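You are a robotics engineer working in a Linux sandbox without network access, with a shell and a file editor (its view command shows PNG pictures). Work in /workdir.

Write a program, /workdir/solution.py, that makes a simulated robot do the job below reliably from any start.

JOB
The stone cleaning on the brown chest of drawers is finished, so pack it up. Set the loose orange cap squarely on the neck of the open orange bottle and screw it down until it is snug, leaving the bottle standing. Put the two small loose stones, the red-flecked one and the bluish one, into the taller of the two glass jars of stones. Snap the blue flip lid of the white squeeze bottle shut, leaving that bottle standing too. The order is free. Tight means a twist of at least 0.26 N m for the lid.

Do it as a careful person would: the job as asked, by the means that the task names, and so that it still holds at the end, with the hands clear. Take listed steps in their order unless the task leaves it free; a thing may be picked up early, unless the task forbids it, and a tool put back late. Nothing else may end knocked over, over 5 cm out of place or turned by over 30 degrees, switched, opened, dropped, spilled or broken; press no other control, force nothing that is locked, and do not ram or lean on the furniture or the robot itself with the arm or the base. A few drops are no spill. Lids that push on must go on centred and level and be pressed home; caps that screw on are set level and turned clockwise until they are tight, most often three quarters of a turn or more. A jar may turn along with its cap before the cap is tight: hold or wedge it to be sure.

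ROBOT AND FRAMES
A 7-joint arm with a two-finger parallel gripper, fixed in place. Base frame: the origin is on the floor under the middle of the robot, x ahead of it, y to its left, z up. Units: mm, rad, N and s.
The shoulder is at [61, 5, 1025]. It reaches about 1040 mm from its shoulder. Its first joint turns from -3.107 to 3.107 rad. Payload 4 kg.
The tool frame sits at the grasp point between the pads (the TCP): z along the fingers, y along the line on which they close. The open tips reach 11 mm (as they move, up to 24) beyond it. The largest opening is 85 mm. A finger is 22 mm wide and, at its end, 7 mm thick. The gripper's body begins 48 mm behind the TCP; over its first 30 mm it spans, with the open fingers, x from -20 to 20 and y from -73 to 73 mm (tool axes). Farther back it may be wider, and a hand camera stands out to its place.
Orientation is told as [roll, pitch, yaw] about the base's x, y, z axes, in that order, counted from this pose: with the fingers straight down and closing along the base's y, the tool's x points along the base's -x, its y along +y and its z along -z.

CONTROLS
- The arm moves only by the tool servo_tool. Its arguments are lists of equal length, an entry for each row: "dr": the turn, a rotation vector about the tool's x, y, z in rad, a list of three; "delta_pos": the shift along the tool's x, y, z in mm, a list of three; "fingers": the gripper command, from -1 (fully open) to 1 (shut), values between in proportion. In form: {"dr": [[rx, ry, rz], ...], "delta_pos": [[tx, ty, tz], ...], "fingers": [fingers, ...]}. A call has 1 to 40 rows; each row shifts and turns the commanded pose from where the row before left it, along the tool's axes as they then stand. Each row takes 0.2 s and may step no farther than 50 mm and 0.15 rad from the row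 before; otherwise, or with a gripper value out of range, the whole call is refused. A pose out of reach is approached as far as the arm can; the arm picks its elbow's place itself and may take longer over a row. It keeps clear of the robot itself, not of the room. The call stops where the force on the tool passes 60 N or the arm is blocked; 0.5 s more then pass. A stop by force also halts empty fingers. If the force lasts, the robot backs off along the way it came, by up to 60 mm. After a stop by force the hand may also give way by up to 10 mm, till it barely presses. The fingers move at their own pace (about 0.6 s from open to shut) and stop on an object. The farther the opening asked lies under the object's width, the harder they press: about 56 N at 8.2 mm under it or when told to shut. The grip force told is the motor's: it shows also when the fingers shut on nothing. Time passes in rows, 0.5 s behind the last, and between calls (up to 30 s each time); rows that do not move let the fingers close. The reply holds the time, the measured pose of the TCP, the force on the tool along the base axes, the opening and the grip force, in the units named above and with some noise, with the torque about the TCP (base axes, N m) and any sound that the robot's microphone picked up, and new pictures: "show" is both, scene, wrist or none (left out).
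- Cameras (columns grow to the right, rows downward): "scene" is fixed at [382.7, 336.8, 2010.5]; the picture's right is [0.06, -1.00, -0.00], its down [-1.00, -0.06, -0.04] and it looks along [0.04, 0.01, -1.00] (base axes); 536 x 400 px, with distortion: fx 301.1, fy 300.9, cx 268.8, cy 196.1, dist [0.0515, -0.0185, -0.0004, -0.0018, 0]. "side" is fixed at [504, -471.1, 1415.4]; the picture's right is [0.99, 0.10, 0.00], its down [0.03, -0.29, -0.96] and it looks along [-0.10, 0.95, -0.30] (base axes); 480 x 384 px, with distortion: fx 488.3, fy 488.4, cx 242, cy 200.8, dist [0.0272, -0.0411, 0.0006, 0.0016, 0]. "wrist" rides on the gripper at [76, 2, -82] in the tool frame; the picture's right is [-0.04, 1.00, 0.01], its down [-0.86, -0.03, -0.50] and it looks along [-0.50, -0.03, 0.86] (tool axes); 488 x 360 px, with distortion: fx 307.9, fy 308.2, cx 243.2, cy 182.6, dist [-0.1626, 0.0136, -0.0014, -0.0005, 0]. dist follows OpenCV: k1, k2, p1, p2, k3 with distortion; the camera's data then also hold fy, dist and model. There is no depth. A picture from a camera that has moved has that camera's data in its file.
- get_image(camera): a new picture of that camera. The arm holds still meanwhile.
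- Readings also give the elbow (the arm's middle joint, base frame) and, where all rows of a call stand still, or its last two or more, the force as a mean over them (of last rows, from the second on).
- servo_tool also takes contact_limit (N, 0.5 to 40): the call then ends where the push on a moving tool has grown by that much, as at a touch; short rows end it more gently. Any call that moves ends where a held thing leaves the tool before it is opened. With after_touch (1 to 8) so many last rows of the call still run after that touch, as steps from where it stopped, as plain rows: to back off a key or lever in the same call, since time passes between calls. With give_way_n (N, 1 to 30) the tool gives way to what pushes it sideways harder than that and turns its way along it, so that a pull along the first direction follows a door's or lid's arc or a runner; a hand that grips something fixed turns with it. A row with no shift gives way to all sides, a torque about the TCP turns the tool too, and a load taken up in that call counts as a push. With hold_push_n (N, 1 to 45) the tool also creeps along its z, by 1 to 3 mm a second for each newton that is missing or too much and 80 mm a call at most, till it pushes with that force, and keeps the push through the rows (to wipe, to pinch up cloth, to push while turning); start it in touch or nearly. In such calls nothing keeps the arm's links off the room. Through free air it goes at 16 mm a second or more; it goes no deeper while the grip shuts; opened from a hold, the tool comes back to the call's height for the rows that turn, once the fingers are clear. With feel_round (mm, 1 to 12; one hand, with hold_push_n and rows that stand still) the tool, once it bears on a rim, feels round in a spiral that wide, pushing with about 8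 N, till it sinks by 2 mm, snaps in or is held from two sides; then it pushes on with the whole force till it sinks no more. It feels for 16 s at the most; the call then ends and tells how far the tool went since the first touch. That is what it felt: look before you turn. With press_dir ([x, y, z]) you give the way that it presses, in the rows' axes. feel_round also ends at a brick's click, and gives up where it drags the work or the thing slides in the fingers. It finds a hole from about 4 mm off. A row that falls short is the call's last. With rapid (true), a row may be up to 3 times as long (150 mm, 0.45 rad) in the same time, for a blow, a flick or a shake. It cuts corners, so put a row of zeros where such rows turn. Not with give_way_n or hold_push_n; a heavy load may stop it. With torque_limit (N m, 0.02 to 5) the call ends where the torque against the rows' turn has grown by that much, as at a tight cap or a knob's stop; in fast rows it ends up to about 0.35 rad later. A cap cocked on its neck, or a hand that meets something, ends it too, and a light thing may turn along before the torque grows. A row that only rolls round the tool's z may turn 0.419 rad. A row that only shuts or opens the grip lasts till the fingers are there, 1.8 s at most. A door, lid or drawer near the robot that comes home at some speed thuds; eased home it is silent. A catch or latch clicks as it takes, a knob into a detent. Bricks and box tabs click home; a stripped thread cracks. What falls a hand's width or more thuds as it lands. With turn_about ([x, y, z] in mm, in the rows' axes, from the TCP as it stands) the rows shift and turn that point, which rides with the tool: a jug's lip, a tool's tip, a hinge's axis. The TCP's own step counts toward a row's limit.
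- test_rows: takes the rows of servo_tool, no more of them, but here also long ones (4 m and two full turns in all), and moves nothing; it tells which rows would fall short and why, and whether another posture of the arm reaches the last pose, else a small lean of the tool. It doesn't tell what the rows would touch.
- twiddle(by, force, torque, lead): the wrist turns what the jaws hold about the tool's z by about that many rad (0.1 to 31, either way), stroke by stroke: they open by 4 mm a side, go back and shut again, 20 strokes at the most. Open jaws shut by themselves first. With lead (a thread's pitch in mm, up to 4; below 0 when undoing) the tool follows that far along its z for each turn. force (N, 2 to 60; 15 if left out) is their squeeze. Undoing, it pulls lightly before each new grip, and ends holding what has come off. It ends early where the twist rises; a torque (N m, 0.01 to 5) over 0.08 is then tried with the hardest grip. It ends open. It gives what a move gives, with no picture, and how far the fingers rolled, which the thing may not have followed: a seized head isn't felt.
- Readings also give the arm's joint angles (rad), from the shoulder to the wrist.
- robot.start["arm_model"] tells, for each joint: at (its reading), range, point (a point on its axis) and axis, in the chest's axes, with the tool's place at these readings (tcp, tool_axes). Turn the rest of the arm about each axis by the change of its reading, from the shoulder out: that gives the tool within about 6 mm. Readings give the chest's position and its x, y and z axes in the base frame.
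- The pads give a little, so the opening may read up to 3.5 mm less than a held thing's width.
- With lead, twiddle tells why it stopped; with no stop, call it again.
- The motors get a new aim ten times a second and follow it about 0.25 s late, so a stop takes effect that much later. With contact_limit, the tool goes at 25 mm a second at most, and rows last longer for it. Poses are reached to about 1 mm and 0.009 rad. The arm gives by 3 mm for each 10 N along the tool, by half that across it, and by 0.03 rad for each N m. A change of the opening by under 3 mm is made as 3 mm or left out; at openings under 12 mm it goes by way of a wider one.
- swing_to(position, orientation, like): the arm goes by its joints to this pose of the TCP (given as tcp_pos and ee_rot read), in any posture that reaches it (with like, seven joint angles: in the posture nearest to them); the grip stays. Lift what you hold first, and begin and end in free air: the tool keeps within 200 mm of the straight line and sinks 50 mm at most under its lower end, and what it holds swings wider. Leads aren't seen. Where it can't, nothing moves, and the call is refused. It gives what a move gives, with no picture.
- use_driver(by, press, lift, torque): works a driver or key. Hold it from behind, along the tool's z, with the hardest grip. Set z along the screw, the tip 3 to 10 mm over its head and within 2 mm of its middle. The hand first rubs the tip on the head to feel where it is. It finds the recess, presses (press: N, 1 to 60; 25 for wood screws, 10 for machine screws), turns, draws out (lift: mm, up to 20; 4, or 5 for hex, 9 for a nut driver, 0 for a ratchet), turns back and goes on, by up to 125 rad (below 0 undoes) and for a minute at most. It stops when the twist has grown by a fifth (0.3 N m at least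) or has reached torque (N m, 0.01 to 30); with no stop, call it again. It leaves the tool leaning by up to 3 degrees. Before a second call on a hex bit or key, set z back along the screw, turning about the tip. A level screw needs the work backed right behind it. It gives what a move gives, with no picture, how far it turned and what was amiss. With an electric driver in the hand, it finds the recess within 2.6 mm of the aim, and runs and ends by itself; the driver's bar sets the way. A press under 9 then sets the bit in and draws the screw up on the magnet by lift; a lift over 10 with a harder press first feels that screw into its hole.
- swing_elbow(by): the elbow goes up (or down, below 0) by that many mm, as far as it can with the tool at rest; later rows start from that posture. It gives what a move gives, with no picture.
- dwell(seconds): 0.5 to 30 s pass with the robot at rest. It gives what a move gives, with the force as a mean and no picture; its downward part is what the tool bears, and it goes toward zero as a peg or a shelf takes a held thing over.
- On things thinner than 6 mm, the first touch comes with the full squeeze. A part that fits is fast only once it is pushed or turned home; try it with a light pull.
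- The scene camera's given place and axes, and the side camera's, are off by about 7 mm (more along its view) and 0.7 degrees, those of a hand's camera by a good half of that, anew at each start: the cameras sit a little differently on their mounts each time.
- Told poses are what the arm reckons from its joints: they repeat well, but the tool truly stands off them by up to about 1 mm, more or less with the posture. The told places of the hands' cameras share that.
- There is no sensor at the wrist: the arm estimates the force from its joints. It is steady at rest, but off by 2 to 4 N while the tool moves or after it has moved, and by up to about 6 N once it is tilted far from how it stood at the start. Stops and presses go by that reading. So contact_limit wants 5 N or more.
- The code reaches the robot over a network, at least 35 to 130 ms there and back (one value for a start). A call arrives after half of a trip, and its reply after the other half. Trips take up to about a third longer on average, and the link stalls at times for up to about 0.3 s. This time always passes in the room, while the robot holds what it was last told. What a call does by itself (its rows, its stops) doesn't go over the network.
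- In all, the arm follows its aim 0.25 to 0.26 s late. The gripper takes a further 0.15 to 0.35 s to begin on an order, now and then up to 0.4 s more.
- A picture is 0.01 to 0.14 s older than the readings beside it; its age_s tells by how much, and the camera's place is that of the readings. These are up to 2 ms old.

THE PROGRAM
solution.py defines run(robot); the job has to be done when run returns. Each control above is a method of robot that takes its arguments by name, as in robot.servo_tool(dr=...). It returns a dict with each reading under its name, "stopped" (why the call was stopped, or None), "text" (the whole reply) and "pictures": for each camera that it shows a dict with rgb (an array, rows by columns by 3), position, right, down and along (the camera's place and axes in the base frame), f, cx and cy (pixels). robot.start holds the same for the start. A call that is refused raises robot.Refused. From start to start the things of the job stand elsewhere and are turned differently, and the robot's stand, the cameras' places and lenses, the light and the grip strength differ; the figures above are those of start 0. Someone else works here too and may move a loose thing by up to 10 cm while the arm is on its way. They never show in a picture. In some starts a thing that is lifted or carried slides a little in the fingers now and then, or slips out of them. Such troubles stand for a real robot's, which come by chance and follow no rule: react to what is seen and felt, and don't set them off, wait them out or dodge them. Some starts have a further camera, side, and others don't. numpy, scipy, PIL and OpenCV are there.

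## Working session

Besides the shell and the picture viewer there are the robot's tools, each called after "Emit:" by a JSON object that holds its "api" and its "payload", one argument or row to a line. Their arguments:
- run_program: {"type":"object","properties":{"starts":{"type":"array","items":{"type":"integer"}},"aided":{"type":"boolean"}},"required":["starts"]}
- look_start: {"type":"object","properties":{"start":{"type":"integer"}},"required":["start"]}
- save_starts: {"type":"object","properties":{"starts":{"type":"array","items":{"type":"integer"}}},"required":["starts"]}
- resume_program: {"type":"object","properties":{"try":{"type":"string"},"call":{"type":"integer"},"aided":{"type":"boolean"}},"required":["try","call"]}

Start 0 reads:
time: 0.0
tcp_pos: [356.3, 119.4, 1281.1]
ee_rot: [0.002, -0.003, -0.002]
ft_force: [0.0, 0.0, 0.0]
moment: [0.0, 0.0, 0.0]
grip_width: 85.1
gripper_force: 0.1
joint angles: [2.974, -0.094, 2.569, 1.007, 0.058, 2.051, 2.765]
elbow: [99.0, 11.2, 1444.0]
chest position: [0.2, 0.1, 1024.8]
chest axes: [[1.0, -0.0003, 0.0], [0.0003, 1.0, 0.0], [0.0, 0.0, 1.0]]
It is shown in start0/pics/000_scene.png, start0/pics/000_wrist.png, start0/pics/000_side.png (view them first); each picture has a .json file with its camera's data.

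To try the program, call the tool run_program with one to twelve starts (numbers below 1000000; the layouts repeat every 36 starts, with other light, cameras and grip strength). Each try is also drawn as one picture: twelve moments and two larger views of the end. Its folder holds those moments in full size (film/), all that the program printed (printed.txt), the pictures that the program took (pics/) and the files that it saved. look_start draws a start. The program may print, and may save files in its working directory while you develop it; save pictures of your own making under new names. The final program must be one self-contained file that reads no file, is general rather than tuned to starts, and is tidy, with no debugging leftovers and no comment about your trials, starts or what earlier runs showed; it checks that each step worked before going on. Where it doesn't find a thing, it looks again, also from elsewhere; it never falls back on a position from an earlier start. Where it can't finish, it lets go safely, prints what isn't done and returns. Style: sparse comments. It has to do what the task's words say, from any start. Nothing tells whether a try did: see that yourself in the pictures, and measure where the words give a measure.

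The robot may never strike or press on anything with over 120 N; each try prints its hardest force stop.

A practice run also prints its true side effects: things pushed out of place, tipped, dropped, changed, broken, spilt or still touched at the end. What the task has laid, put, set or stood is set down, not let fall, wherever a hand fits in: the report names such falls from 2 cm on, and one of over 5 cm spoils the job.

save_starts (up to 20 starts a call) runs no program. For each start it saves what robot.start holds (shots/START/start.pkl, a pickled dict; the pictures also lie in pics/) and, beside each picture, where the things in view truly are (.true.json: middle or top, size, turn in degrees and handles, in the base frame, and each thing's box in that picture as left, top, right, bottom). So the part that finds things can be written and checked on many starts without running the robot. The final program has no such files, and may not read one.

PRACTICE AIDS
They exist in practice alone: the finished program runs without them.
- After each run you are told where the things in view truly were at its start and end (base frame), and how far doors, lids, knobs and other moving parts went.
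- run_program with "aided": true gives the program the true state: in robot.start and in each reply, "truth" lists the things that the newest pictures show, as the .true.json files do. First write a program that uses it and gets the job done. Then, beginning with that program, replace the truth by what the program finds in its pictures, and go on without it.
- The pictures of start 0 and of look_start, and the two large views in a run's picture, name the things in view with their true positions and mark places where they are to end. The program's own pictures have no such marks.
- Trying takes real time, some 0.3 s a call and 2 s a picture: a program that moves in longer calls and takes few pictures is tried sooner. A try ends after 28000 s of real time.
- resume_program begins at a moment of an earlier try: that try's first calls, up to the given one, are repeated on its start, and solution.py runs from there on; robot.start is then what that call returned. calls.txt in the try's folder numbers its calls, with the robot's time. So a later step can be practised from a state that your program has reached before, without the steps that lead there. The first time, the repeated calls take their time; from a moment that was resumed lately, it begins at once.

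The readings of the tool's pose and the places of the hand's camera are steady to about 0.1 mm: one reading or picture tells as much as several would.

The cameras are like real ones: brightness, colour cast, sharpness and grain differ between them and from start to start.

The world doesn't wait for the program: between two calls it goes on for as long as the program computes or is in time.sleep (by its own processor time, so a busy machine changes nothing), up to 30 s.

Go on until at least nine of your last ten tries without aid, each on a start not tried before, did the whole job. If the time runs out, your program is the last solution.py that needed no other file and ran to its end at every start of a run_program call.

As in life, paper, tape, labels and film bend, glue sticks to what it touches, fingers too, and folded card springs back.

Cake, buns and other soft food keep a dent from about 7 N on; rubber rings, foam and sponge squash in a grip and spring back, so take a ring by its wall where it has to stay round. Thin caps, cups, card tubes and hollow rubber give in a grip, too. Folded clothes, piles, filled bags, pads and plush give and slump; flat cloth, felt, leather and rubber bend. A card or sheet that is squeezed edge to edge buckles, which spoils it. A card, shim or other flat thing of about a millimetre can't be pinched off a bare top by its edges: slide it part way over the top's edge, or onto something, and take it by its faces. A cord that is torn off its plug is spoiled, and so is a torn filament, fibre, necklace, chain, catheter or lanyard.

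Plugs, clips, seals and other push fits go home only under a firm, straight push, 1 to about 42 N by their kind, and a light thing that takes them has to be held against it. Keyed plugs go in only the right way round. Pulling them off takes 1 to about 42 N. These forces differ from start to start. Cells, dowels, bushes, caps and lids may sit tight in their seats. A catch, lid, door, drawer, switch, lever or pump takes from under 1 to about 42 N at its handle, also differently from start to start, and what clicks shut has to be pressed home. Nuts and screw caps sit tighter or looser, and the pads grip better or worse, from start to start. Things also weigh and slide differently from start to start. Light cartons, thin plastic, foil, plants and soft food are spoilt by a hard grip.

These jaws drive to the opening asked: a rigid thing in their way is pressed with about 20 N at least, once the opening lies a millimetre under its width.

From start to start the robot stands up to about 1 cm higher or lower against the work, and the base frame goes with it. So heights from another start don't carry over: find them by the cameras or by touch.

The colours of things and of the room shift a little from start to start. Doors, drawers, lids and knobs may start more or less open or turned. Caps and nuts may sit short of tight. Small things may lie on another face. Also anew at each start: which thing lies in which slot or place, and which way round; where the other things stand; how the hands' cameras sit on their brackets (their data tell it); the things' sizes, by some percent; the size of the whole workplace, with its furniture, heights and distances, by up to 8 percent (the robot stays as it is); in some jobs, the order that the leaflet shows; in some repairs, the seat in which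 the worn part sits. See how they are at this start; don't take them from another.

```bash
cd /workdir; ls -laR . | head -50; cat start0/pics/*.json; nproc; python3 -c "import cv2,scipy,numpy;print(cv2.__version__,scipy.__version__,numpy.__version__)"; pip list 2>/dev/null
```

```text
.:
total 16
drwxr-xr-x  4 agent agent 4096 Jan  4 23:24 .
drwxr-xr-x 22 root  root  4096 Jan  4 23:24 ..
drwxr-xr-x  2 agent agent 4096 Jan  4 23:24 pics
drwxr-xr-x  3 agent agent 4096 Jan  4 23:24 start0

./pics:
total 8
drwxr-xr-x 2 agent agent 4096 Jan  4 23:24 .
drwxr-xr-x 4 agent agent 4096 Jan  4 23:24 ..

./start0:
total 12
drwxr-xr-x 3 agent agent 4096 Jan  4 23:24 .
drwxr-xr-x 4 agent agent 4096 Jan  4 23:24 ..
drwxr-xr-x 2 agent agent 4096 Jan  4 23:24 pics

./start0/pics:
total 832
drwxr-xr-x 2 agent agent   4096 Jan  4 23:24 .
drwxr-xr-x 3 agent agent   4096 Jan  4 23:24 ..
-rw-r--r-- 1 agent agent    280 Jan  1  1970 000_scene.json
-rw-r--r-- 1 agent agent 317168 Jan  1  1970 000_scene.png
-rw-r--r-- 1 agent agent    271 Jan  1  1970 000_side.json
-rw-r--r-- 1 agent agent 260996 Jan  1  1970 000_side.png
-rw-r--r-- 1 agent agent    275 Jan  1  1970 000_wrist.json
-rw-r--r-- 1 agent agent 249025 Jan  1  1970 000_wrist.png
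{"position": [382.7, 336.8, 2010.5], "right": [0.0648, -0.9979, -0.0033], "down": [-0.9971, -0.0646, -0.0412], "along": [0.0409, 0.0059, -0.9991], "f": 301.1, "cx": 268.8, "cy": 196.1, "fy": 300.9, "dist": [0.0515, -0.0185, -0.0004, -0.0018, 0], "model": "radial", "age_s": 0.073}{"position": [504.0, -471.1, 1415.4], "right": [0.9948, 0.1014, 0.0], "down": [0.03, -0.2946, -0.9552], "along": [-0.0968, 0.9502, -0.2961], "f": 488.3, "cx": 242.0, "cy": 200.8, "fy": 488.4, "dist": [0.0272, -0.0411, 0.0006, 0.0016, 0], "model": "radial", "age_s": 0.05}{"position": [279.1, 122.2, 1363.3], "right": [0.0447, 0.999, -0.0068], "down": [0.8607, -0.035, 0.5078], "along": [0.507, -0.0284, -0.8615], "f": 307.9, "cx": 243.2, "cy": 182.6, "fy": 308.2, "dist": [-0.1626, 0.0136, -0.0014, -0.0005, 0], "model": "radial", "age_s": 0.037}2
4.12.0 1.16.1 2.3.5
```

View /workdir/start0/pics/000_scene.png

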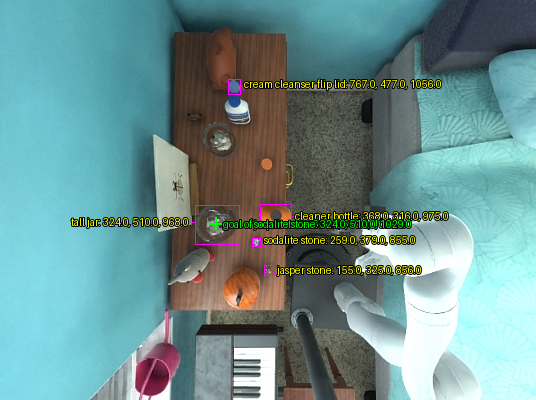

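View /workdir/start0/pics/000_wrist.png

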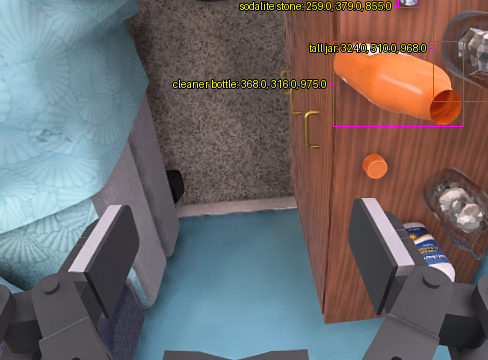

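View /workdir/start0/pics/000_side.png

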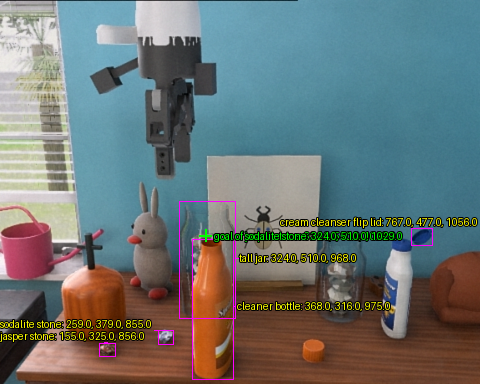

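Emit:
{"api": "save_starts", "payload": {
  "starts": [0,1,2,3,4,5,6,7,8,9,10,11,12,13,14,15,16,17,18,19]
}}

```text
shots/0: start.pkl, pics/000_scene.true.json, pics/000_wrist.true.json, pics/000_side.true.json
shots/1: start.pkl, pics/000_scene.true.json, pics/000_wrist.true.json, pics/000_side.true.json
shots/2: start.pkl, pics/000_scene.true.json, pics/000_wrist.true.json, pics/000_side.true.json
shots/3: start.pkl, pics/000_scene.true.json, pics/000_wrist.true.json, pics/000_side.true.json
shots/4: start.pkl, pics/000_scene.true.json, pics/000_wrist.true.json, pics/000_side.true.json
shots/5: start.pkl, pics/000_scene.true.json, pics/000_wrist.true.json, pics/000_side.true.json
shots/6: start.pkl, pics/000_scene.true.json, pics/000_wrist.true.json, pics/000_side.true.json
shots/7: start.pkl, pics/000_scene.true.json, pics/000_wrist.true.json, pics/000_side.true.json
shots/8: start.pkl, pics/000_scene.true.json, pics/000_wrist.true.json, pics/000_side.true.json
shots/9: start.pkl, pics/000_scene.true.json, pics/000_wrist.true.json, pics/000_side.true.json
shots/10: start.pkl, pics/000_scene.true.json, pics/000_wrist.true.json, pics/000_side.true.json
shots/11: start.pkl, pics/000_scene.true.json, pics/000_wrist.true.json, pics/000_side.true.json
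shots/12: start.pkl, pics/000_scene.true.json, pics/000_wrist.true.json, pics/000_side.true.json
shots/13: start.pkl, pics/000_scene.true.json, pics/000_wrist.true.json, pics/000_side.true.json
shots/14: start.pkl, pics/000_scene.true.json, pics/000_wrist.true.json, pics/000_side.true.json
shots/15: start.pkl, pics/000_scene.true.json, pics/000_wrist.true.json, pics/000_side.true.json
shots/16: start.pkl, pics/000_scene.true.json, pics/000_wrist.true.json, pics/000_side.true.json
shots/17: start.pkl, pics/000_scene.true.json, pics/000_wrist.true.json, pics/000_side.true.json
shots/18: start.pkl, pics/000_scene.true.json, pics/000_wrist.true.json, pics/000_side.true.json
shots/19: start.pkl, pics/000_scene.true.json, pics/000_wrist.true.json, pics/000_side.true.json
```

```bash
cd /workdir; mkdir -p v; cat > mont.py <<'E'
import cv2,numpy as np,sys
def montage(ims,cols,out,labels=None):
    h=max(i.shape[0] for i in ims);w=max(i.shape[1] for i in ims)
    rows=(len(ims)+cols-1)//cols
    M=np.zeros((rows*h,cols*w,3),np.uint8)
    for k,i in enumerate(ims):
        if i.ndim==2:i=np.dstack([i]*3)
        y,x=k//cols*h,k%cols*w
        M[y:y+i.shape[0],x:x+i.shape[1]]=i
        if labels is not None:
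            cv2.putText(M,str(labels[k]),(x+3,y+14),0,0.5,(0,0,0),3);cv2.putText(M,str(labels[k]),(x+3,y+14),0,0.5,(0,255,255),1)
    cv2.imwrite(out,M)
if __name__=='__main__':
    out,cols,sc=sys.argv[1],int(sys.argv[2]),float(sys.argv[3])
    fs=sys.argv[4:]
    montage([cv2.resize(cv2.imread(f),None,fx=sc,fy=sc,interpolation=cv2.INTER_CUBIC if sc>1 else cv2.INTER_AREA) for f in fs],cols,out,[f.replace('/pics','')[-22:-4] for f in fs])
E
python3 mont.py v/a.png 3 1 shots/{0..8}/pics/000_scene.png
python3 mont.py v/b.png 3 1 shots/{9..19}/pics/000_scene.png
python3 -c "
import pickle,json
for s in range(20):
    d=pickle.load(open(f'shots/{s}/start.pkl','rb'))
    print(s,d['tcp_pos'],d['ee_rot'],list(d['pictures']),d['pictures']['scene']['position'],d['pictures']['scene']['along'],d['pictures']['scene']['f'],d['pictures']['scene']['rgb'].shape,d['pictures']['wrist']['f'],d['pictures']['wrist']['rgb'].shape,d['chest position'])
"
```

```text
0 [356.3, 119.4, 1281.1] [0.002, -0.003, -0.002] ['scene', 'wrist', 'side'] [ 382.7  336.8 2010.5] [ 0.0409  0.0059 -0.9991] 301.1 (400, 536, 3) 307.9 (360, 488, 3) [0.2, 0.1, 1024.8]
1 [362.7, 262.4, 1196.2] [0.0, 0.0, 0.0] ['scene', 'wrist', 'side'] [ 511.3  302.9 1860.2] [ 0.0941 -0.0641 -0.9935] 492.0 (400, 536, 3) 304.8 (360, 488, 3) [0.1, -0.1, 1024.8]
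2 [373.2, -9.8, 1129.3] [0.0, 0.0, -0.001] ['scene', 'wrist', 'side'] [ 493.     6.6 2046.8] [-0.1022 -0.0725 -0.9921] 327.1 (400, 536, 3) 283.7 (360, 488, 3) [0.0, -0.1, 1024.9]
3 [217.5, 307.0, 1211.0] [0.0, 0.0, 0.0] ['scene', 'wrist', 'side'] [ 454.5   41.1 1848.6] [-0.0371  0.4391 -0.8977] 492.3 (400, 536, 3) 246.3 (360, 488, 3) [0.1, 0.0, 1024.9]
4 [490.3, 80.7, 1129.5] [0.0, 0.0, 0.0] ['scene', 'wrist', 'side'] [ 380.4  498.7 2019.8] [ 0.0182 -0.2458 -0.9691] 318.9 (400, 536, 3) 274.0 (360, 488, 3) [-0.1, 0.0, 1024.8]
5 [375.9, 16.4, 1175.4] [0.0, 0.0, 0.0] ['scene', 'wrist', 'side'] [ 403.3  420.  1917.9] [-0.0621 -0.2836 -0.9569] 364.7 (400, 536, 3) 309.4 (360, 488, 3) [-0.0, -0.0, 1024.7]
6 [335.1, 170.5, 1261.6] [0.0, 0.0, 0.0] ['scene', 'wrist', 'side'] [ 509.9  248.  1873.4] [-0.0106  0.1395 -0.9902] 421.0 (400, 536, 3) 275.7 (360, 488, 3) [-0.1, -0.2, 1025.0]
7 [342.5, 155.9, 1154.8] [0.0, 0.0, 0.0] ['scene', 'wrist', 'side'] [ 307.4  528.2 1838.5] [-0.0322 -0.3348 -0.9417] 406.3 (400, 536, 3) 293.2 (360, 488, 3) [-0.1, 0.0, 1024.6]
8 [371.4, 58.1, 1213.5] [0.0, 0.0, 0.0] ['scene', 'wrist', 'side'] [ 511.   229.4 1864.3] [ 0.0524  0.1066 -0.9929] 490.8 (400, 536, 3) 278.8 (360, 488, 3) [-0.2, -0.0, 1024.6]
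9 [205.4, 314.4, 1180.2] [-0.002, 0.0, 0.0] ['scene', 'wrist', 'side'] [ 336.3  310.3 1898.1] [ 0.0155 -0.2522 -0.9676] 409.5 (400, 536, 3) 296.2 (360, 488, 3) [-0.1, 0.1, 1024.8]
10 [223.6, 303.1, 1195.0] [0.001, -0.002, 0.0] ['scene', 'wrist', 'side'] [ 613.4  392.2 1829.5] [-0.0885 -0.1041 -0.9906] 446.3 (400, 536, 3) 305.4 (360, 488, 3) [-0.1, 0.1, 1024.9]
11 [386.1, -249.8, 1190.0] [0.0, 0.0, 0.002] ['scene', 'wrist', 'side'] [ 139.7 -472.4 1841.6] [ 0.2115 -0.1035 -0.9719] 458.5 (400, 536, 3) 282.0 (360, 488, 3) [-0.1, 0.1, 1024.8]
12 [371.4, 59.9, 1179.4] [0.0, 0.0, 0.0] ['scene', 'wrist', 'side'] [ 491.1  415.6 1881.3] [-0.0459 -0.1533 -0.9871] 372.1 (400, 536, 3) 277.5 (360, 488, 3) [0.1, -0.2, 1024.9]
13 [421.4, 68.9, 1165.4] [0.0, -0.002, 0.0] ['scene', 'wrist', 'side'] [ 396.2 -500.5 1847.5] [-0.0887  0.3755 -0.9226] 408.8 (400, 536, 3) 323.7 (360, 488, 3) [-0.1, 0.1, 1024.8]
14 [237.2, 291.9, 1151.5] [0.0, 0.0, 0.0] ['scene', 'wrist', 'side'] [ 712.3   64.5 1790.3] [-0.197   0.3788 -0.9043] 482.2 (400, 536, 3) 284.8 (360, 488, 3) [0.1, 0.1, 1024.7]
15 [371.8, -45.9, 1129.5] [0.0, -0.002, 0.002] ['scene', 'wrist', 'side'] [ 677.8   41.6 2077.9] [-0.2055 -0.0961 -0.9739] 397.4 (400, 536, 3) 306.8 (360, 488, 3) [-0.0, 0.2, 1024.8]
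16 [314.0, -207.4, 1259.6] [0.0, 0.0, 0.0] ['scene', 'wrist', 'side'] [ 540.4  -16.1 1965.8] [ 0.0559 -0.0588 -0.9967] 303.3 (400, 536, 3) 234.3 (360, 488, 3) [-0.1, 0.1, 1024.8]
17 [383.4, -253.9, 1188.9] [0.0, 0.0, -0.002] ['scene', 'wrist', 'side'] [ 192.9 -541.6 1927.5] [ 0.1678  0.0537 -0.9844] 492.1 (400, 536, 3) 285.4 (360, 488, 3) [0.1, -0.2, 1024.5]
18 [110.1, 359.8, 1147.4] [0.002, 0.0, 0.0] ['scene', 'wrist', 'side'] [ 534.1  406.5 1884. ] [ 0.0129 -0.0569 -0.9983] 453.7 (400, 536, 3) 306.9 (360, 488, 3) [0.0, -0.0, 1025.0]
19 [373.1, 45.9, 1276.1] [0.0, 0.0, 0.0] ['scene', 'wrist', 'side'] [ 472.4  535.9 1979. ] [-0.1919 -0.324  -0.9264] 366.9 (400, 536, 3) 293.9 (360, 488, 3) [-0.0, -0.0, 1024.7]
```

View /workdir/v/a.png

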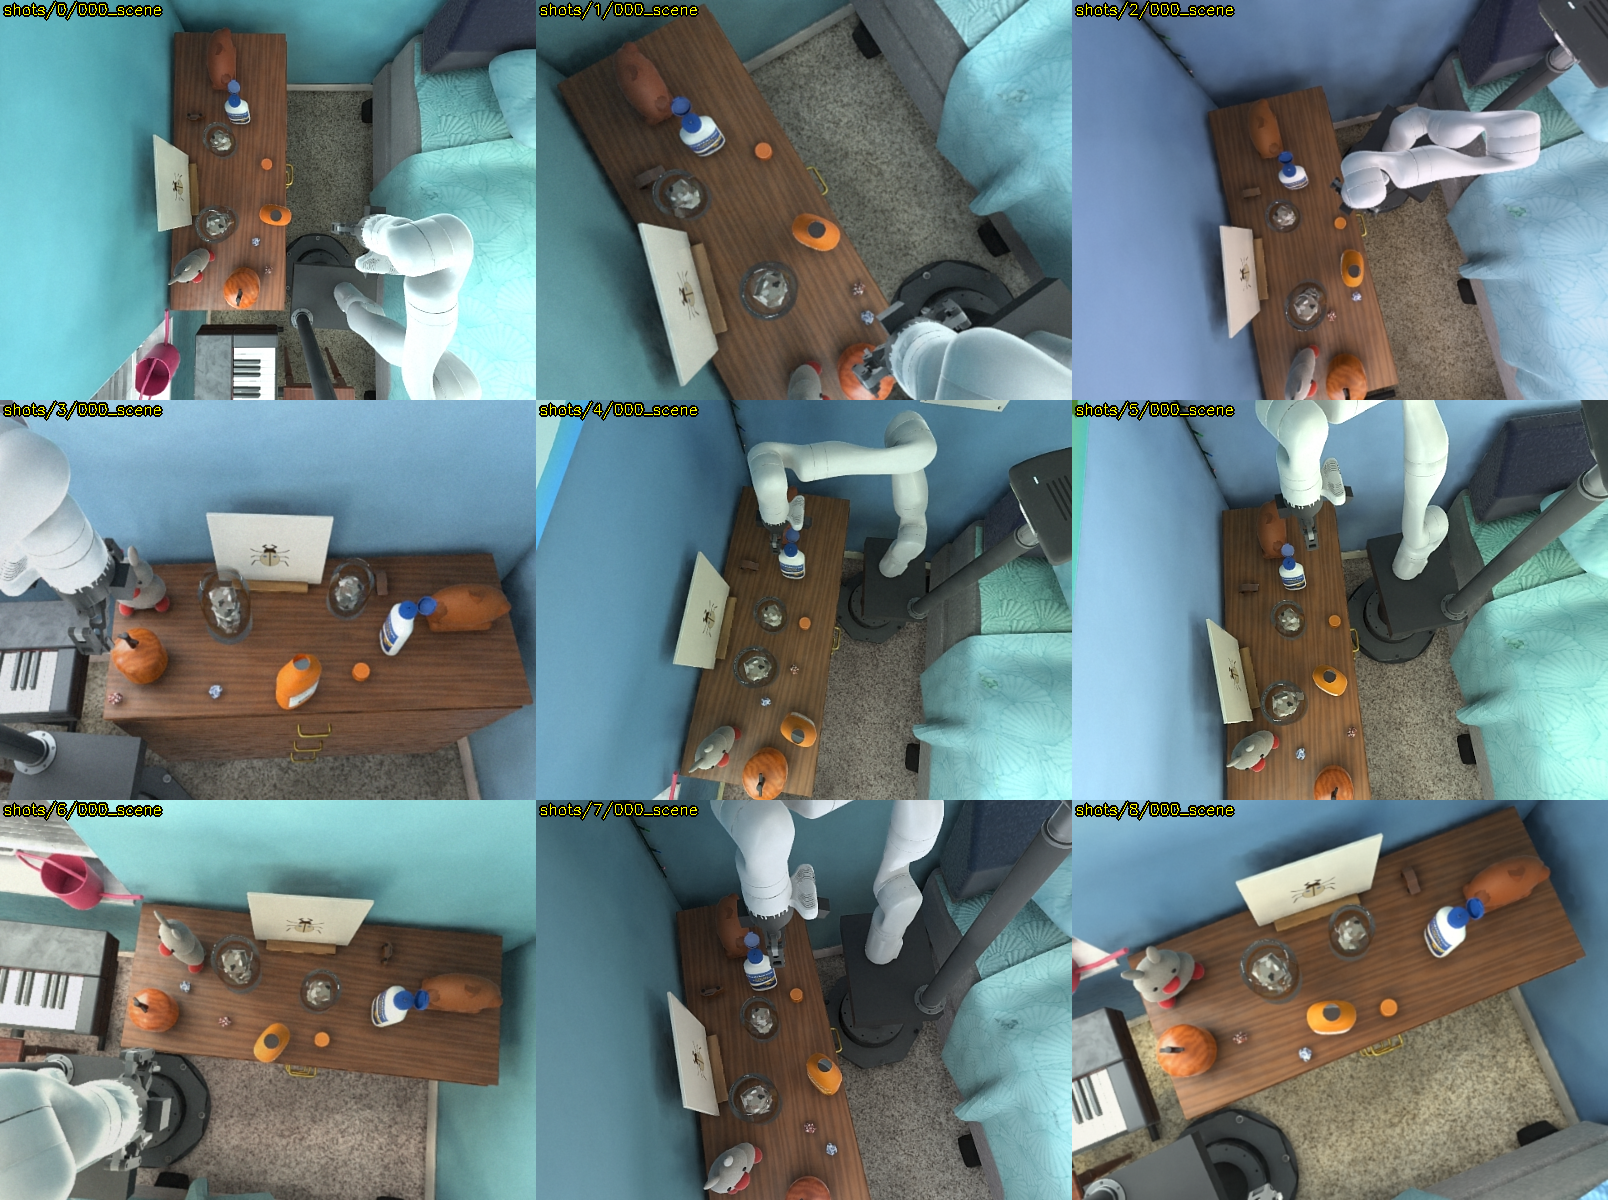

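View /workdir/v/b.png

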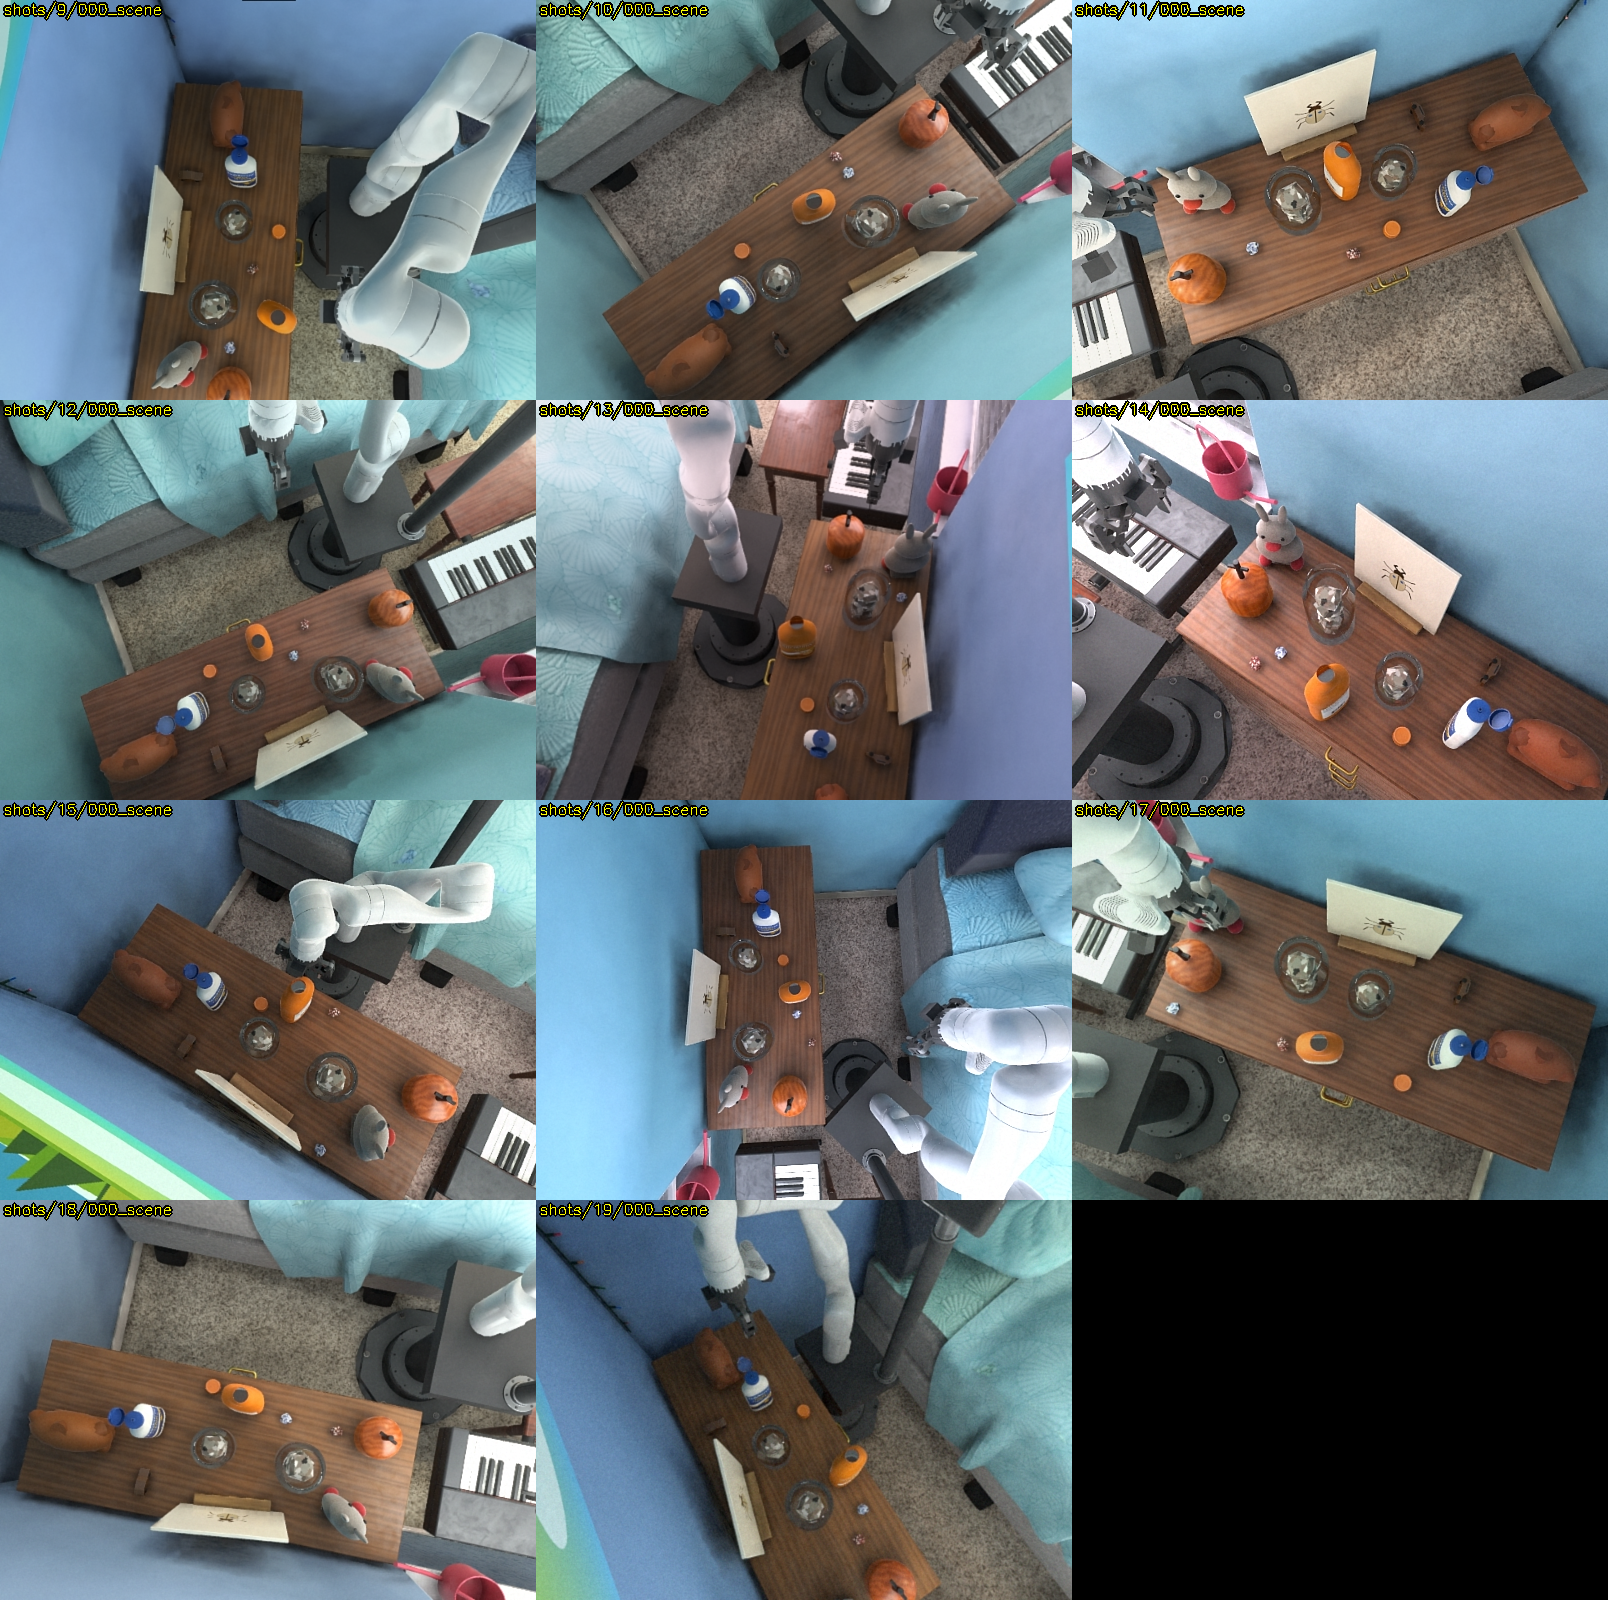

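```bash
cd /workdir; python3 mont.py v/a.png 4 0.85 shots/{1..12}/pics/000_side.png
python3 -c "
import pickle,json
for s in range(20):
    T={}
    for c in ['scene','side','wrist']:
        for t in json.load(open(f'shots/{s}/pics/000_{c}.true.json'))['things']: T[t['name']]=t
    print(s, end=' ')
    for n in sorted(T):
        t=T[n]
        if 'size' in t: print(n[:4],[int(x) for x in t['centre'][:2]],[int(x) for x in t['size']],int(t['yaw']),(t['foot_top_z'][0] if n=='tall jar' else ''),end=' | ')
        else: print('lid',[int(x) for x in t['pivot']],t['axis'][:2],t['now'],end=' | ')
    print()
"
```

```text
0 clea [368, 316] [105, 65, 262] 84  | lid [748, 476, 1047] [-0.06, 1.0] 142.6 | jasp [155, 325] [36, 30, 23] -39  | soda [259, 379] [33, 31, 22] 137  | tall [324, 510] [123, 119, 248] -94 844.0 | 
1 clea [545, 262] [94, 58, 234] -147  | lid [867, 340, 940] [0.06, 1.0] 125.2 | fiel [505, 397] [60, 56, 26] -79  | jasp [394, 250] [33, 26, 20] -73  | sock [284, 455] [113, 83, 232] -38  | soda [333, 268] [29, 28, 19] -21  | tall [504, 398] [109, 107, 222] -75 754.0 | wood [253, 340] [109, 109, 175] -93  | 
2 clea [533, 107] [107, 66, 266] -146  | crea [402, -222] [84, 48, 216] 139  | lid [389, -238, 1071] [0.76, -0.65] 119.1 | fiel [698, 58] [70, 70, 30] 152  | jasp [708, 152] [37, 30, 23] 38  | lid [433, -6] [42, 42, 26] 137  | shor [529, -171] [107, 104, 182] 169  | soda [607, 188] [33, 32, 22] -70  | tall [703, 55] [124, 121, 252] 143 854.0 | 
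3 clea [494, 334] [93, 58, 231] -142  | lid [723, 473, 940] [-0.11, 0.99] 137.1 | fiel [330, 482] [61, 61, 26] -85  | jasp [97, 291] [32, 26, 20] -171  | sock [121, 522] [118, 88, 252] 11  | soda [316, 323] [29, 28, 19] -142  | tall [330, 487] [108, 105, 219] -93 755.0 | wood [147, 378] [106, 106, 181] -106  | 
4 base [505, -98] [108, 234, 171] 176  | clea [387, 639] [107, 66, 266] 158  | crea [457, 99] [87, 50, 223] 176  | lid [455, 77, 1086] [1.0, -0.07] 145.3 | fiel [535, 469] [66, 73, 30] -45  | jasp [421, 458] [37, 30, 23] 108  | lid [397, 293] [42, 42, 26] 173  | mode [628, 87] [77, 33, 25] 176  | moun [703, 328] [306, 80, 340] -93  | shor [511, 288] [107, 105, 182] -166  | soda [507, 573] [33, 32, 22] -5  | tall [534, 467] [124, 121, 252] -167 862.0 | 
5 base [476, -189] [96, 208, 152] 174  | clea [393, 326] [95, 59, 238] -41  | crea [440, -12] [71, 41, 183] 174  | lid [438, -29, 944] [0.99, -0.1] 141.0 | fiel [476, 126] [50, 53, 27] -140  | jasp [361, 476] [33, 27, 20] -147  | lid [340, 142] [38, 38, 23] 170  | shor [476, 125] [96, 93, 163] -166  | soda [516, 499] [30, 28, 20] 59  | tall [524, 361] [111, 108, 225] 167 760.0 | 
6 clea [498, 279] [95, 59, 237] -125  | lid [794, 388, 975] [0.03, 1.0] 102.6 | jasp [370, 329] [33, 27, 20] 179  | soda [259, 413] [30, 28, 20] 125  | tall [401, 460] [111, 108, 224] -96 763.0 | 
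7 clea [271, 367] [93, 57, 231] 128  | crea [411, 74] [75, 43, 192] -174  | lid [413, 55, 939] [0.99, 0.11] 134.6 | fiel [440, 413] [57, 57, 26] -99  | jasp [320, 486] [32, 26, 20] 149  | lid [322, 123] [37, 37, 22] -173  | moun [571, 310] [248, 69, 283] -82  | shor [419, 205] [93, 91, 158] 163  | soda [271, 541] [29, 28, 19] 114  | tall [438, 413] [108, 105, 219] -169 746.0 | 
8 clea [550, 304] [95, 59, 237] 158  | lid [866, 364, 958] [0.06, 1.0] 104.6 | jasp [352, 359] [33, 27, 20] -14  | soda [467, 262] [30, 28, 20] 84  | tall [482, 440] [111, 108, 225] -92 756.0 | 
9 clea [309, 334] [94, 58, 235] -26  | lid [416, -58, 972] [1.0, -0.02] 103.9 | fiel [457, 312] [60, 57, 27] 164  | jasp [375, 216] [33, 27, 20] -155  | soda [423, 418] [29, 28, 19] 80  | tall [458, 313] [110, 107, 223] 168 767.0 | 
10 clea [538, 326] [94, 58, 234] -20  | lid [807, 365, 948] [0.06, 1.0] 110.0 | fiel [467, 435] [58, 58, 26] -32  | jasp [409, 260] [33, 26, 20] -60  | sock [323, 501] [122, 88, 245] -24  | soda [412, 311] [29, 28, 19] -153  | tall [467, 433] [109, 107, 221] -103 749.0 | wood [207, 339] [102, 102, 182] -53  | 
11 clea [406, -624] [97, 60, 241] 8  | lid [251, -843, 961] [0.96, -0.29] 123.7 | fiel [376, -501] [64, 64, 27] -177  | jasp [238, -575] [33, 27, 21] -122  | sock [489, -320] [120, 82, 259] -115  | soda [351, -371] [30, 29, 20] 111  | tall [382, -501] [113, 110, 228] 174 772.0 | wood [329, -242] [106, 106, 193] 175  | 
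12 clea [505, 375] [96, 59, 238] -86  | lid [744, 490, 972] [-0.09, 1.0] 148.3 | jasp [364, 362] [33, 27, 20] -128  | soda [423, 435] [30, 28, 20] 48  | tall [342, 522] [111, 109, 225] -100 764.0 | 
13 clea [314, -204] [94, 58, 235] 19  | lid [421, -455, 941] [1.0, 0.01] 113.1 | fiel [466, -64] [62, 61, 27] 44  | jasp [346, 55] [33, 27, 20] -86  | sock [559, 119] [125, 88, 245] -166  | soda [573, 12] [29, 28, 19] -159  | tall [465, -63] [110, 107, 223] -178 752.0 | wood [376, 149] [109, 109, 175] -172  | 
14 clea [562, 262] [93, 58, 232] -111  | lid [847, 332, 945] [0.1, 0.99] 133.0 | fiel [479, 418] [61, 61, 26] -80  | jasp [375, 260] [32, 26, 20] 127  | sock [290, 515] [111, 82, 222] 20  | soda [413, 306] [29, 28, 19] 121  | tall [479, 423] [108, 106, 220] -88 742.0 | wood [279, 392] [107, 107, 181] -77  | 
15 clea [423, -36] [107, 67, 268] -13  | crea [502, -268] [83, 48, 212] 176  | lid [501, -289, 1087] [1.0, -0.07] 124.3 | fiel [578, 138] [71, 71, 30] 176  | jasp [387, 79] [37, 30, 23] -64  | lid [463, -135] [43, 43, 26] 173  | shor [567, -80] [108, 105, 184] 141  | soda [771, 204] [34, 32, 22] -164  | tall [584, 137] [125, 122, 254] 168 873.0 | 
16 clea [599, -73] [103, 64, 257] 54  | lid [852, -197, 1050] [0.69, 0.73] 122.9 | jasp [431, 11] [36, 29, 22] -86  | soda [543, -27] [32, 31, 21] 76  | tall [584, 134] [120, 117, 243] -115 827.0 | 
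17 clea [272, -502] [96, 59, 239] 107  | lid [351, -782, 976] [1.0, -0.05] 110.0 | fiel [419, -417] [63, 62, 27] 33  | jasp [260, -413] [33, 27, 21] -144  | sock [487, -167] [132, 85, 253] -74  | soda [261, -143] [30, 29, 20] -60  | tall [418, -416] [112, 109, 226] 171 773.0 | wood [365, -171] [107, 107, 192] 175  | 
18 clea [607, 341] [93, 58, 231] 0  | lid [834, 439, 932] [-0.03, 1.0] 115.5 | fiel [450, 463] [57, 63, 26] 21  | jasp [370, 361] [32, 26, 20] -180  | sock [319, 545] [119, 77, 231] -36  | soda [499, 359] [29, 28, 19] -6  | tall [452, 461] [108, 106, 219] -101 738.0 | wood [278, 357] [101, 101, 173] -114  | 
19 base [463, -110] [103, 224, 164] -180  | clea [289, 414] [104, 64, 258] -171  | crea [402, 77] [80, 46, 206] -180  | lid [402, 57, 1048] [1.0, 0.01] 146.0 | fiel [442, 251] [59, 59, 29] 20  | jasp [360, 594] [36, 29, 22] 148  | lid [300, 179] [41, 41, 25] 178  | shor [444, 251] [104, 102, 177] 180  | soda [303, 532] [32, 31, 21] -33  | tall [438, 454] [121, 118, 245] -162 841.0 | 
```

View /workdir/v/a.png

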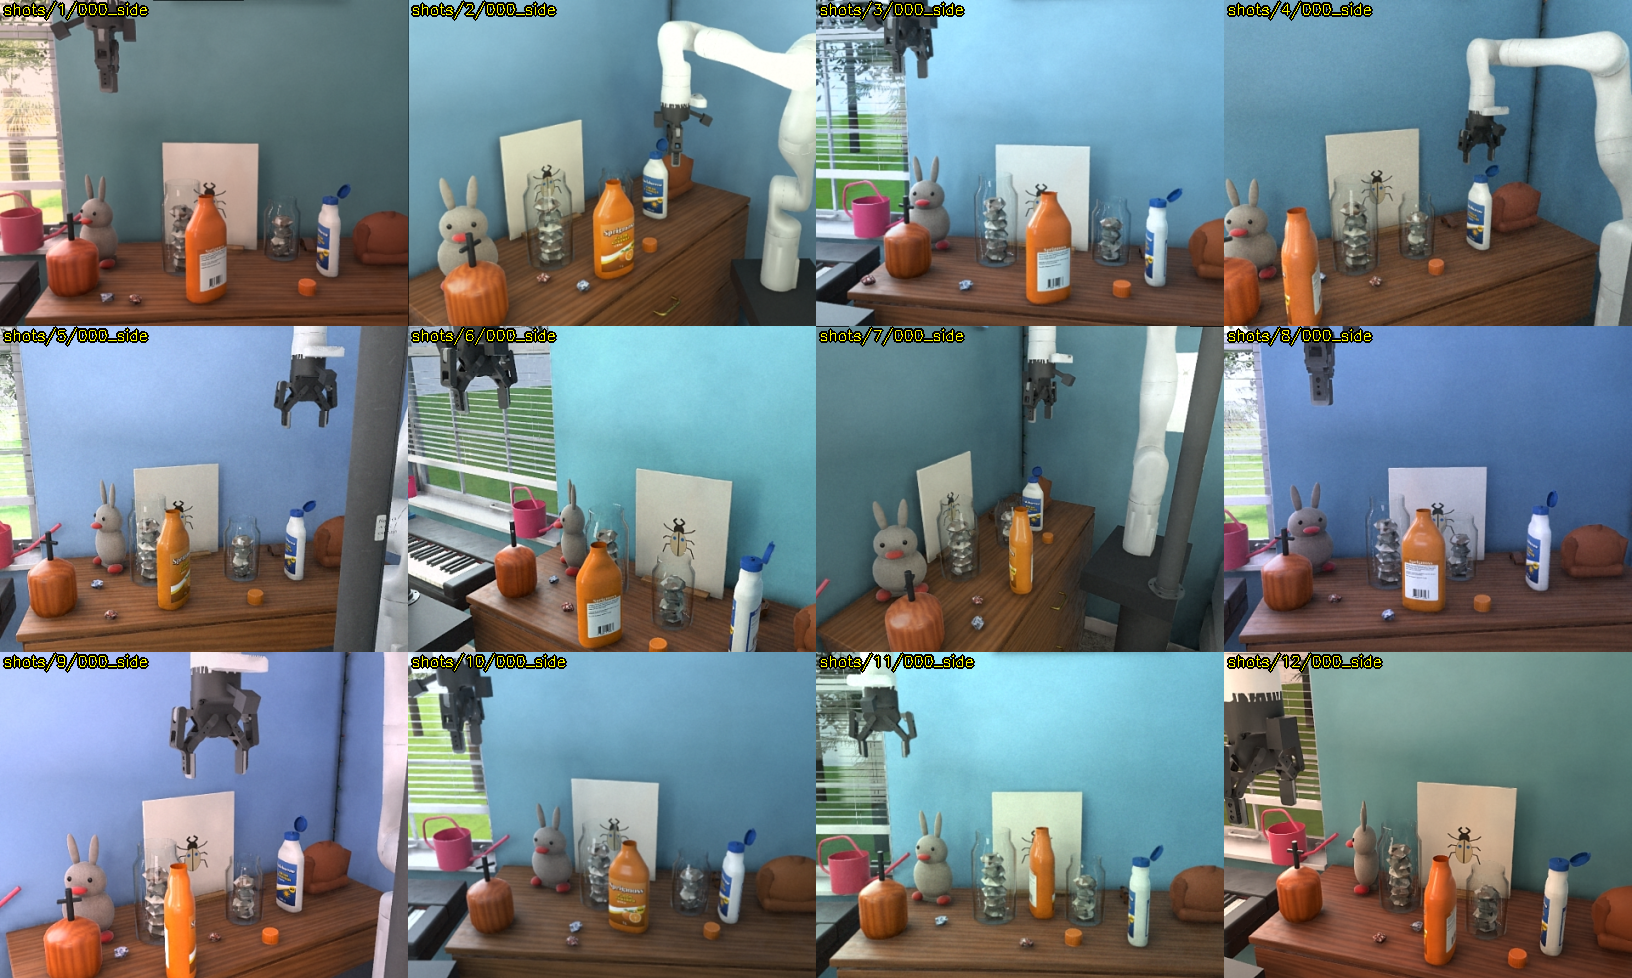

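```bash
cd /workdir; python3 -c "
import pickle,json
for s in [1,4]:
    T={}
    for c in ['scene','side','wrist']:
        for t in json.load(open(f'shots/{s}/pics/000_{c}.true.json'))['things']: T[t['name']+str(t['centre'])]=t
    for t in T.values(): print(t)
    print()
import cv2
from mont import montage
a=cv2.imread('shots/9/pics/000_side.png')[150:384,60:420]
b=cv2.imread('shots/3/pics/000_side.png')[150:384,100:460]
montage([cv2.resize(x,None,fx=3,fy=3,interpolation=cv2.INTER_CUBIC) for x in (a,b)],1,'v/a.png')
"; python3 mont.py v/b.png 4 0.8 shots/{1..12}/pics/000_wrist.png
```

```text
{'name': 'cleaner bottle', 'centre': [545.0, 262.0, 871.0], 'size': [94.0, 58.0, 234.0], 'yaw': -147.0, 'tilt': 0, 'foot_top_z': [754.0, 987.0], 'box': [226, 174, 279, 278]}
{'name': 'jasper stone', 'centre': [394.0, 250.0, 764.0], 'size': [33.0, 26.0, 20.0], 'yaw': -73.0, 'tilt': 0, 'foot_top_z': [754.0, 774.0], 'box': [228, 109, 247, 126]}
{'name': 'tall jar', 'centre': [504.0, 398.0, 864.0], 'size': [109.0, 107.0, 222.0], 'yaw': -75.0, 'tilt': 0, 'foot_top_z': [754.0, 975.0], 'box': [290, 143, 392, 262]}
{'name': 'sodalite stone', 'centre': [333.0, 268.0, 763.0], 'size': [29.0, 28.0, 19.0], 'yaw': -21.0, 'tilt': 0, 'foot_top_z': [754.0, 773.0], 'box': [237, 73, 255, 91]}
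{'name': 'cream cleanser flip lid', 'centre': [880.0, 340.0, 953.0], 'handles': [[889.0, 339.0, 971.0]], 'moves': 'turns', 'axis': [0.06, 1.0, 0.0], 'pivot': [867.0, 340.0, 940.0], 'now': 125.2, 'shut_open': [0.0, 150.0], 'box': [291, 376, 309, 389]}
{'name': 'field stone', 'centre': [502.0, 398.0, 902.0], 'size': [58.0, 64.0, 26.0], 'yaw': 47.0, 'tilt': 0, 'foot_top_z': [889.0, 916.0], 'box': [324, 186, 364, 223]}
{'name': 'field stone', 'centre': [507.0, 396.0, 876.0], 'size': [58.0, 59.0, 26.0], 'yaw': 82.0, 'tilt': 0, 'foot_top_z': [863.0, 889.0], 'box': [318, 182, 348, 210]}
{'name': 'field stone', 'centre': [503.0, 400.0, 850.0], 'size': [58.0, 58.0, 26.0], 'yaw': -5.0, 'tilt': 0, 'foot_top_z': [836.0, 863.0], 'box': [318, 174, 352, 200]}
{'name': 'wooden urn', 'centre': [253.0, 340.0, 841.0], 'size': [109.0, 109.0, 175.0], 'yaw': -93.0, 'tilt': 0, 'foot_top_z': [754.0, 928.0], 'box': [253, -15, 336, 67]}
{'name': 'sock rabbit', 'centre': [284.0, 455.0, 870.0], 'size': [113.0, 83.0, 232.0], 'yaw': -38.0, 'tilt': 0, 'foot_top_z': [754.0, 986.0], 'box': [326, 12, 463, 94]}
{'name': 'field stone', 'centre': [506.0, 393.0, 823.0], 'size': [62.0, 62.0, 26.0], 'yaw': -67.0, 'tilt': 0, 'foot_top_z': [810.0, 837.0], 'box': [310, 169, 342, 199]}
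{'name': 'field stone', 'centre': [505.0, 397.0, 797.0], 'size': [60.0, 56.0, 26.0], 'yaw': -79.0, 'tilt': 0, 'foot_top_z': [784.0, 810.0], 'box': [309, 164, 340, 186]}

{'name': 'cleaner bottle', 'centre': [387.0, 639.0, 995.0], 'size': [107.0, 66.0, 266.0], 'yaw': 158.0, 'tilt': 0, 'foot_top_z': [862.0, 1128.0]}
{'name': 'jasper stone', 'centre': [421.0, 458.0, 873.0], 'size': [37.0, 30.0, 23.0], 'yaw': 108.0, 'tilt': 0, 'foot_top_z': [862.0, 885.0], 'box': [504, 87, 519, 110]}
{'name': 'tall jar', 'centre': [534.0, 467.0, 988.0], 'size': [124.0, 121.0, 252.0], 'yaw': -167.0, 'tilt': 0, 'foot_top_z': [862.0, 1114.0], 'box': [460, 131, 521, 250]}
{'name': 'sodalite stone', 'centre': [507.0, 573.0, 873.0], 'size': [33.0, 32.0, 22.0], 'yaw': -5.0, 'tilt': 0, 'foot_top_z': [862.0, 884.0]}
{'name': 'cream cleanser flip lid', 'centre': [454.0, 56.0, 1096.0], 'handles': [[453.0, 39.0, 1112.0]], 'moves': 'turns', 'axis': [1.0, -0.07, 0.0], 'pivot': [455.0, 77.0, 1086.0], 'now': 145.3, 'shut_open': [0.0, 150.0], 'box': [122, 96, 231, 196]}
{'name': 'cream cleanser', 'centre': [457.0, 99.0, 974.0], 'size': [87.0, 50.0, 223.0], 'yaw': 176.0, 'tilt': 0, 'foot_top_z': [862.0, 1085.0], 'box': [229, 56, 317, 190]}
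{'name': 'field stone', 'centre': [514.0, 287.0, 971.0], 'size': [67.0, 63.0, 30.0], 'yaw': 82.0, 'tilt': 0, 'foot_top_z': [956.0, 986.0], 'box': [411, 151, 468, 206]}
{'name': 'baseball glove', 'centre': [505.0, -98.0, 947.0], 'size': [108.0, 234.0, 171.0], 'yaw': 176.0, 'tilt': 0, 'foot_top_z': [862.0, 1033.0], 'box': [-16, 79, 166, 199]}
{'name': 'field stone', 'centre': [512.0, 287.0, 941.0], 'size': [64.0, 52.0, 30.0], 'yaw': -145.0, 'tilt': 0, 'foot_top_z': [926.0, 956.0], 'box': [402, 141, 441, 189]}
{'name': 'short jar', 'centre': [511.0, 288.0, 953.0], 'size': [107.0, 105.0, 182.0], 'yaw': -166.0, 'tilt': 0, 'foot_top_z': [862.0, 1044.0], 'box': [358, 107, 520, 264]}
{'name': 'model car', 'centre': [628.0, 87.0, 874.0], 'size': [77.0, 33.0, 25.0], 'yaw': 176.0, 'tilt': 0, 'foot_top_z': [862.0, 887.0], 'box': [230, 189, 258, 239]}
{'name': 'field stone', 'centre': [509.0, 289.0, 911.0], 'size': [60.0, 61.0, 30.0], 'yaw': 34.0, 'tilt': 0, 'foot_top_z': [896.0, 926.0], 'box': [388, 133, 434, 183]}
{'name': 'field stone', 'centre': [511.0, 290.0, 881.0], 'size': [56.0, 59.0, 30.0], 'yaw': -140.0, 'tilt': 0, 'foot_top_z': [866.0, 896.0], 'box': [379, 128, 415, 170]}
{'name': 'lid', 'centre': [397.0, 293.0, 875.0], 'size': [42.0, 42.0, 26.0], 'yaw': 173.0, 'tilt': 0, 'foot_top_z': [862.0, 888.0], 'box': [401, 40, 447, 81]}
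{'name': 'mounted sketch', 'centre': [703.0, 328.0, 1032.0], 'size': [306.0, 80.0, 340.0], 'yaw': -93.0, 'tilt': 0, 'foot_top_z': [862.0, 1202.0], 'box': [292, 225, 521, 393]}
{'name': 'field stone', 'centre': [535.0, 469.0, 1031.0], 'size': [66.0, 73.0, 30.0], 'yaw': -45.0, 'tilt': 0, 'foot_top_z': [1016.0, 1046.0]}
```

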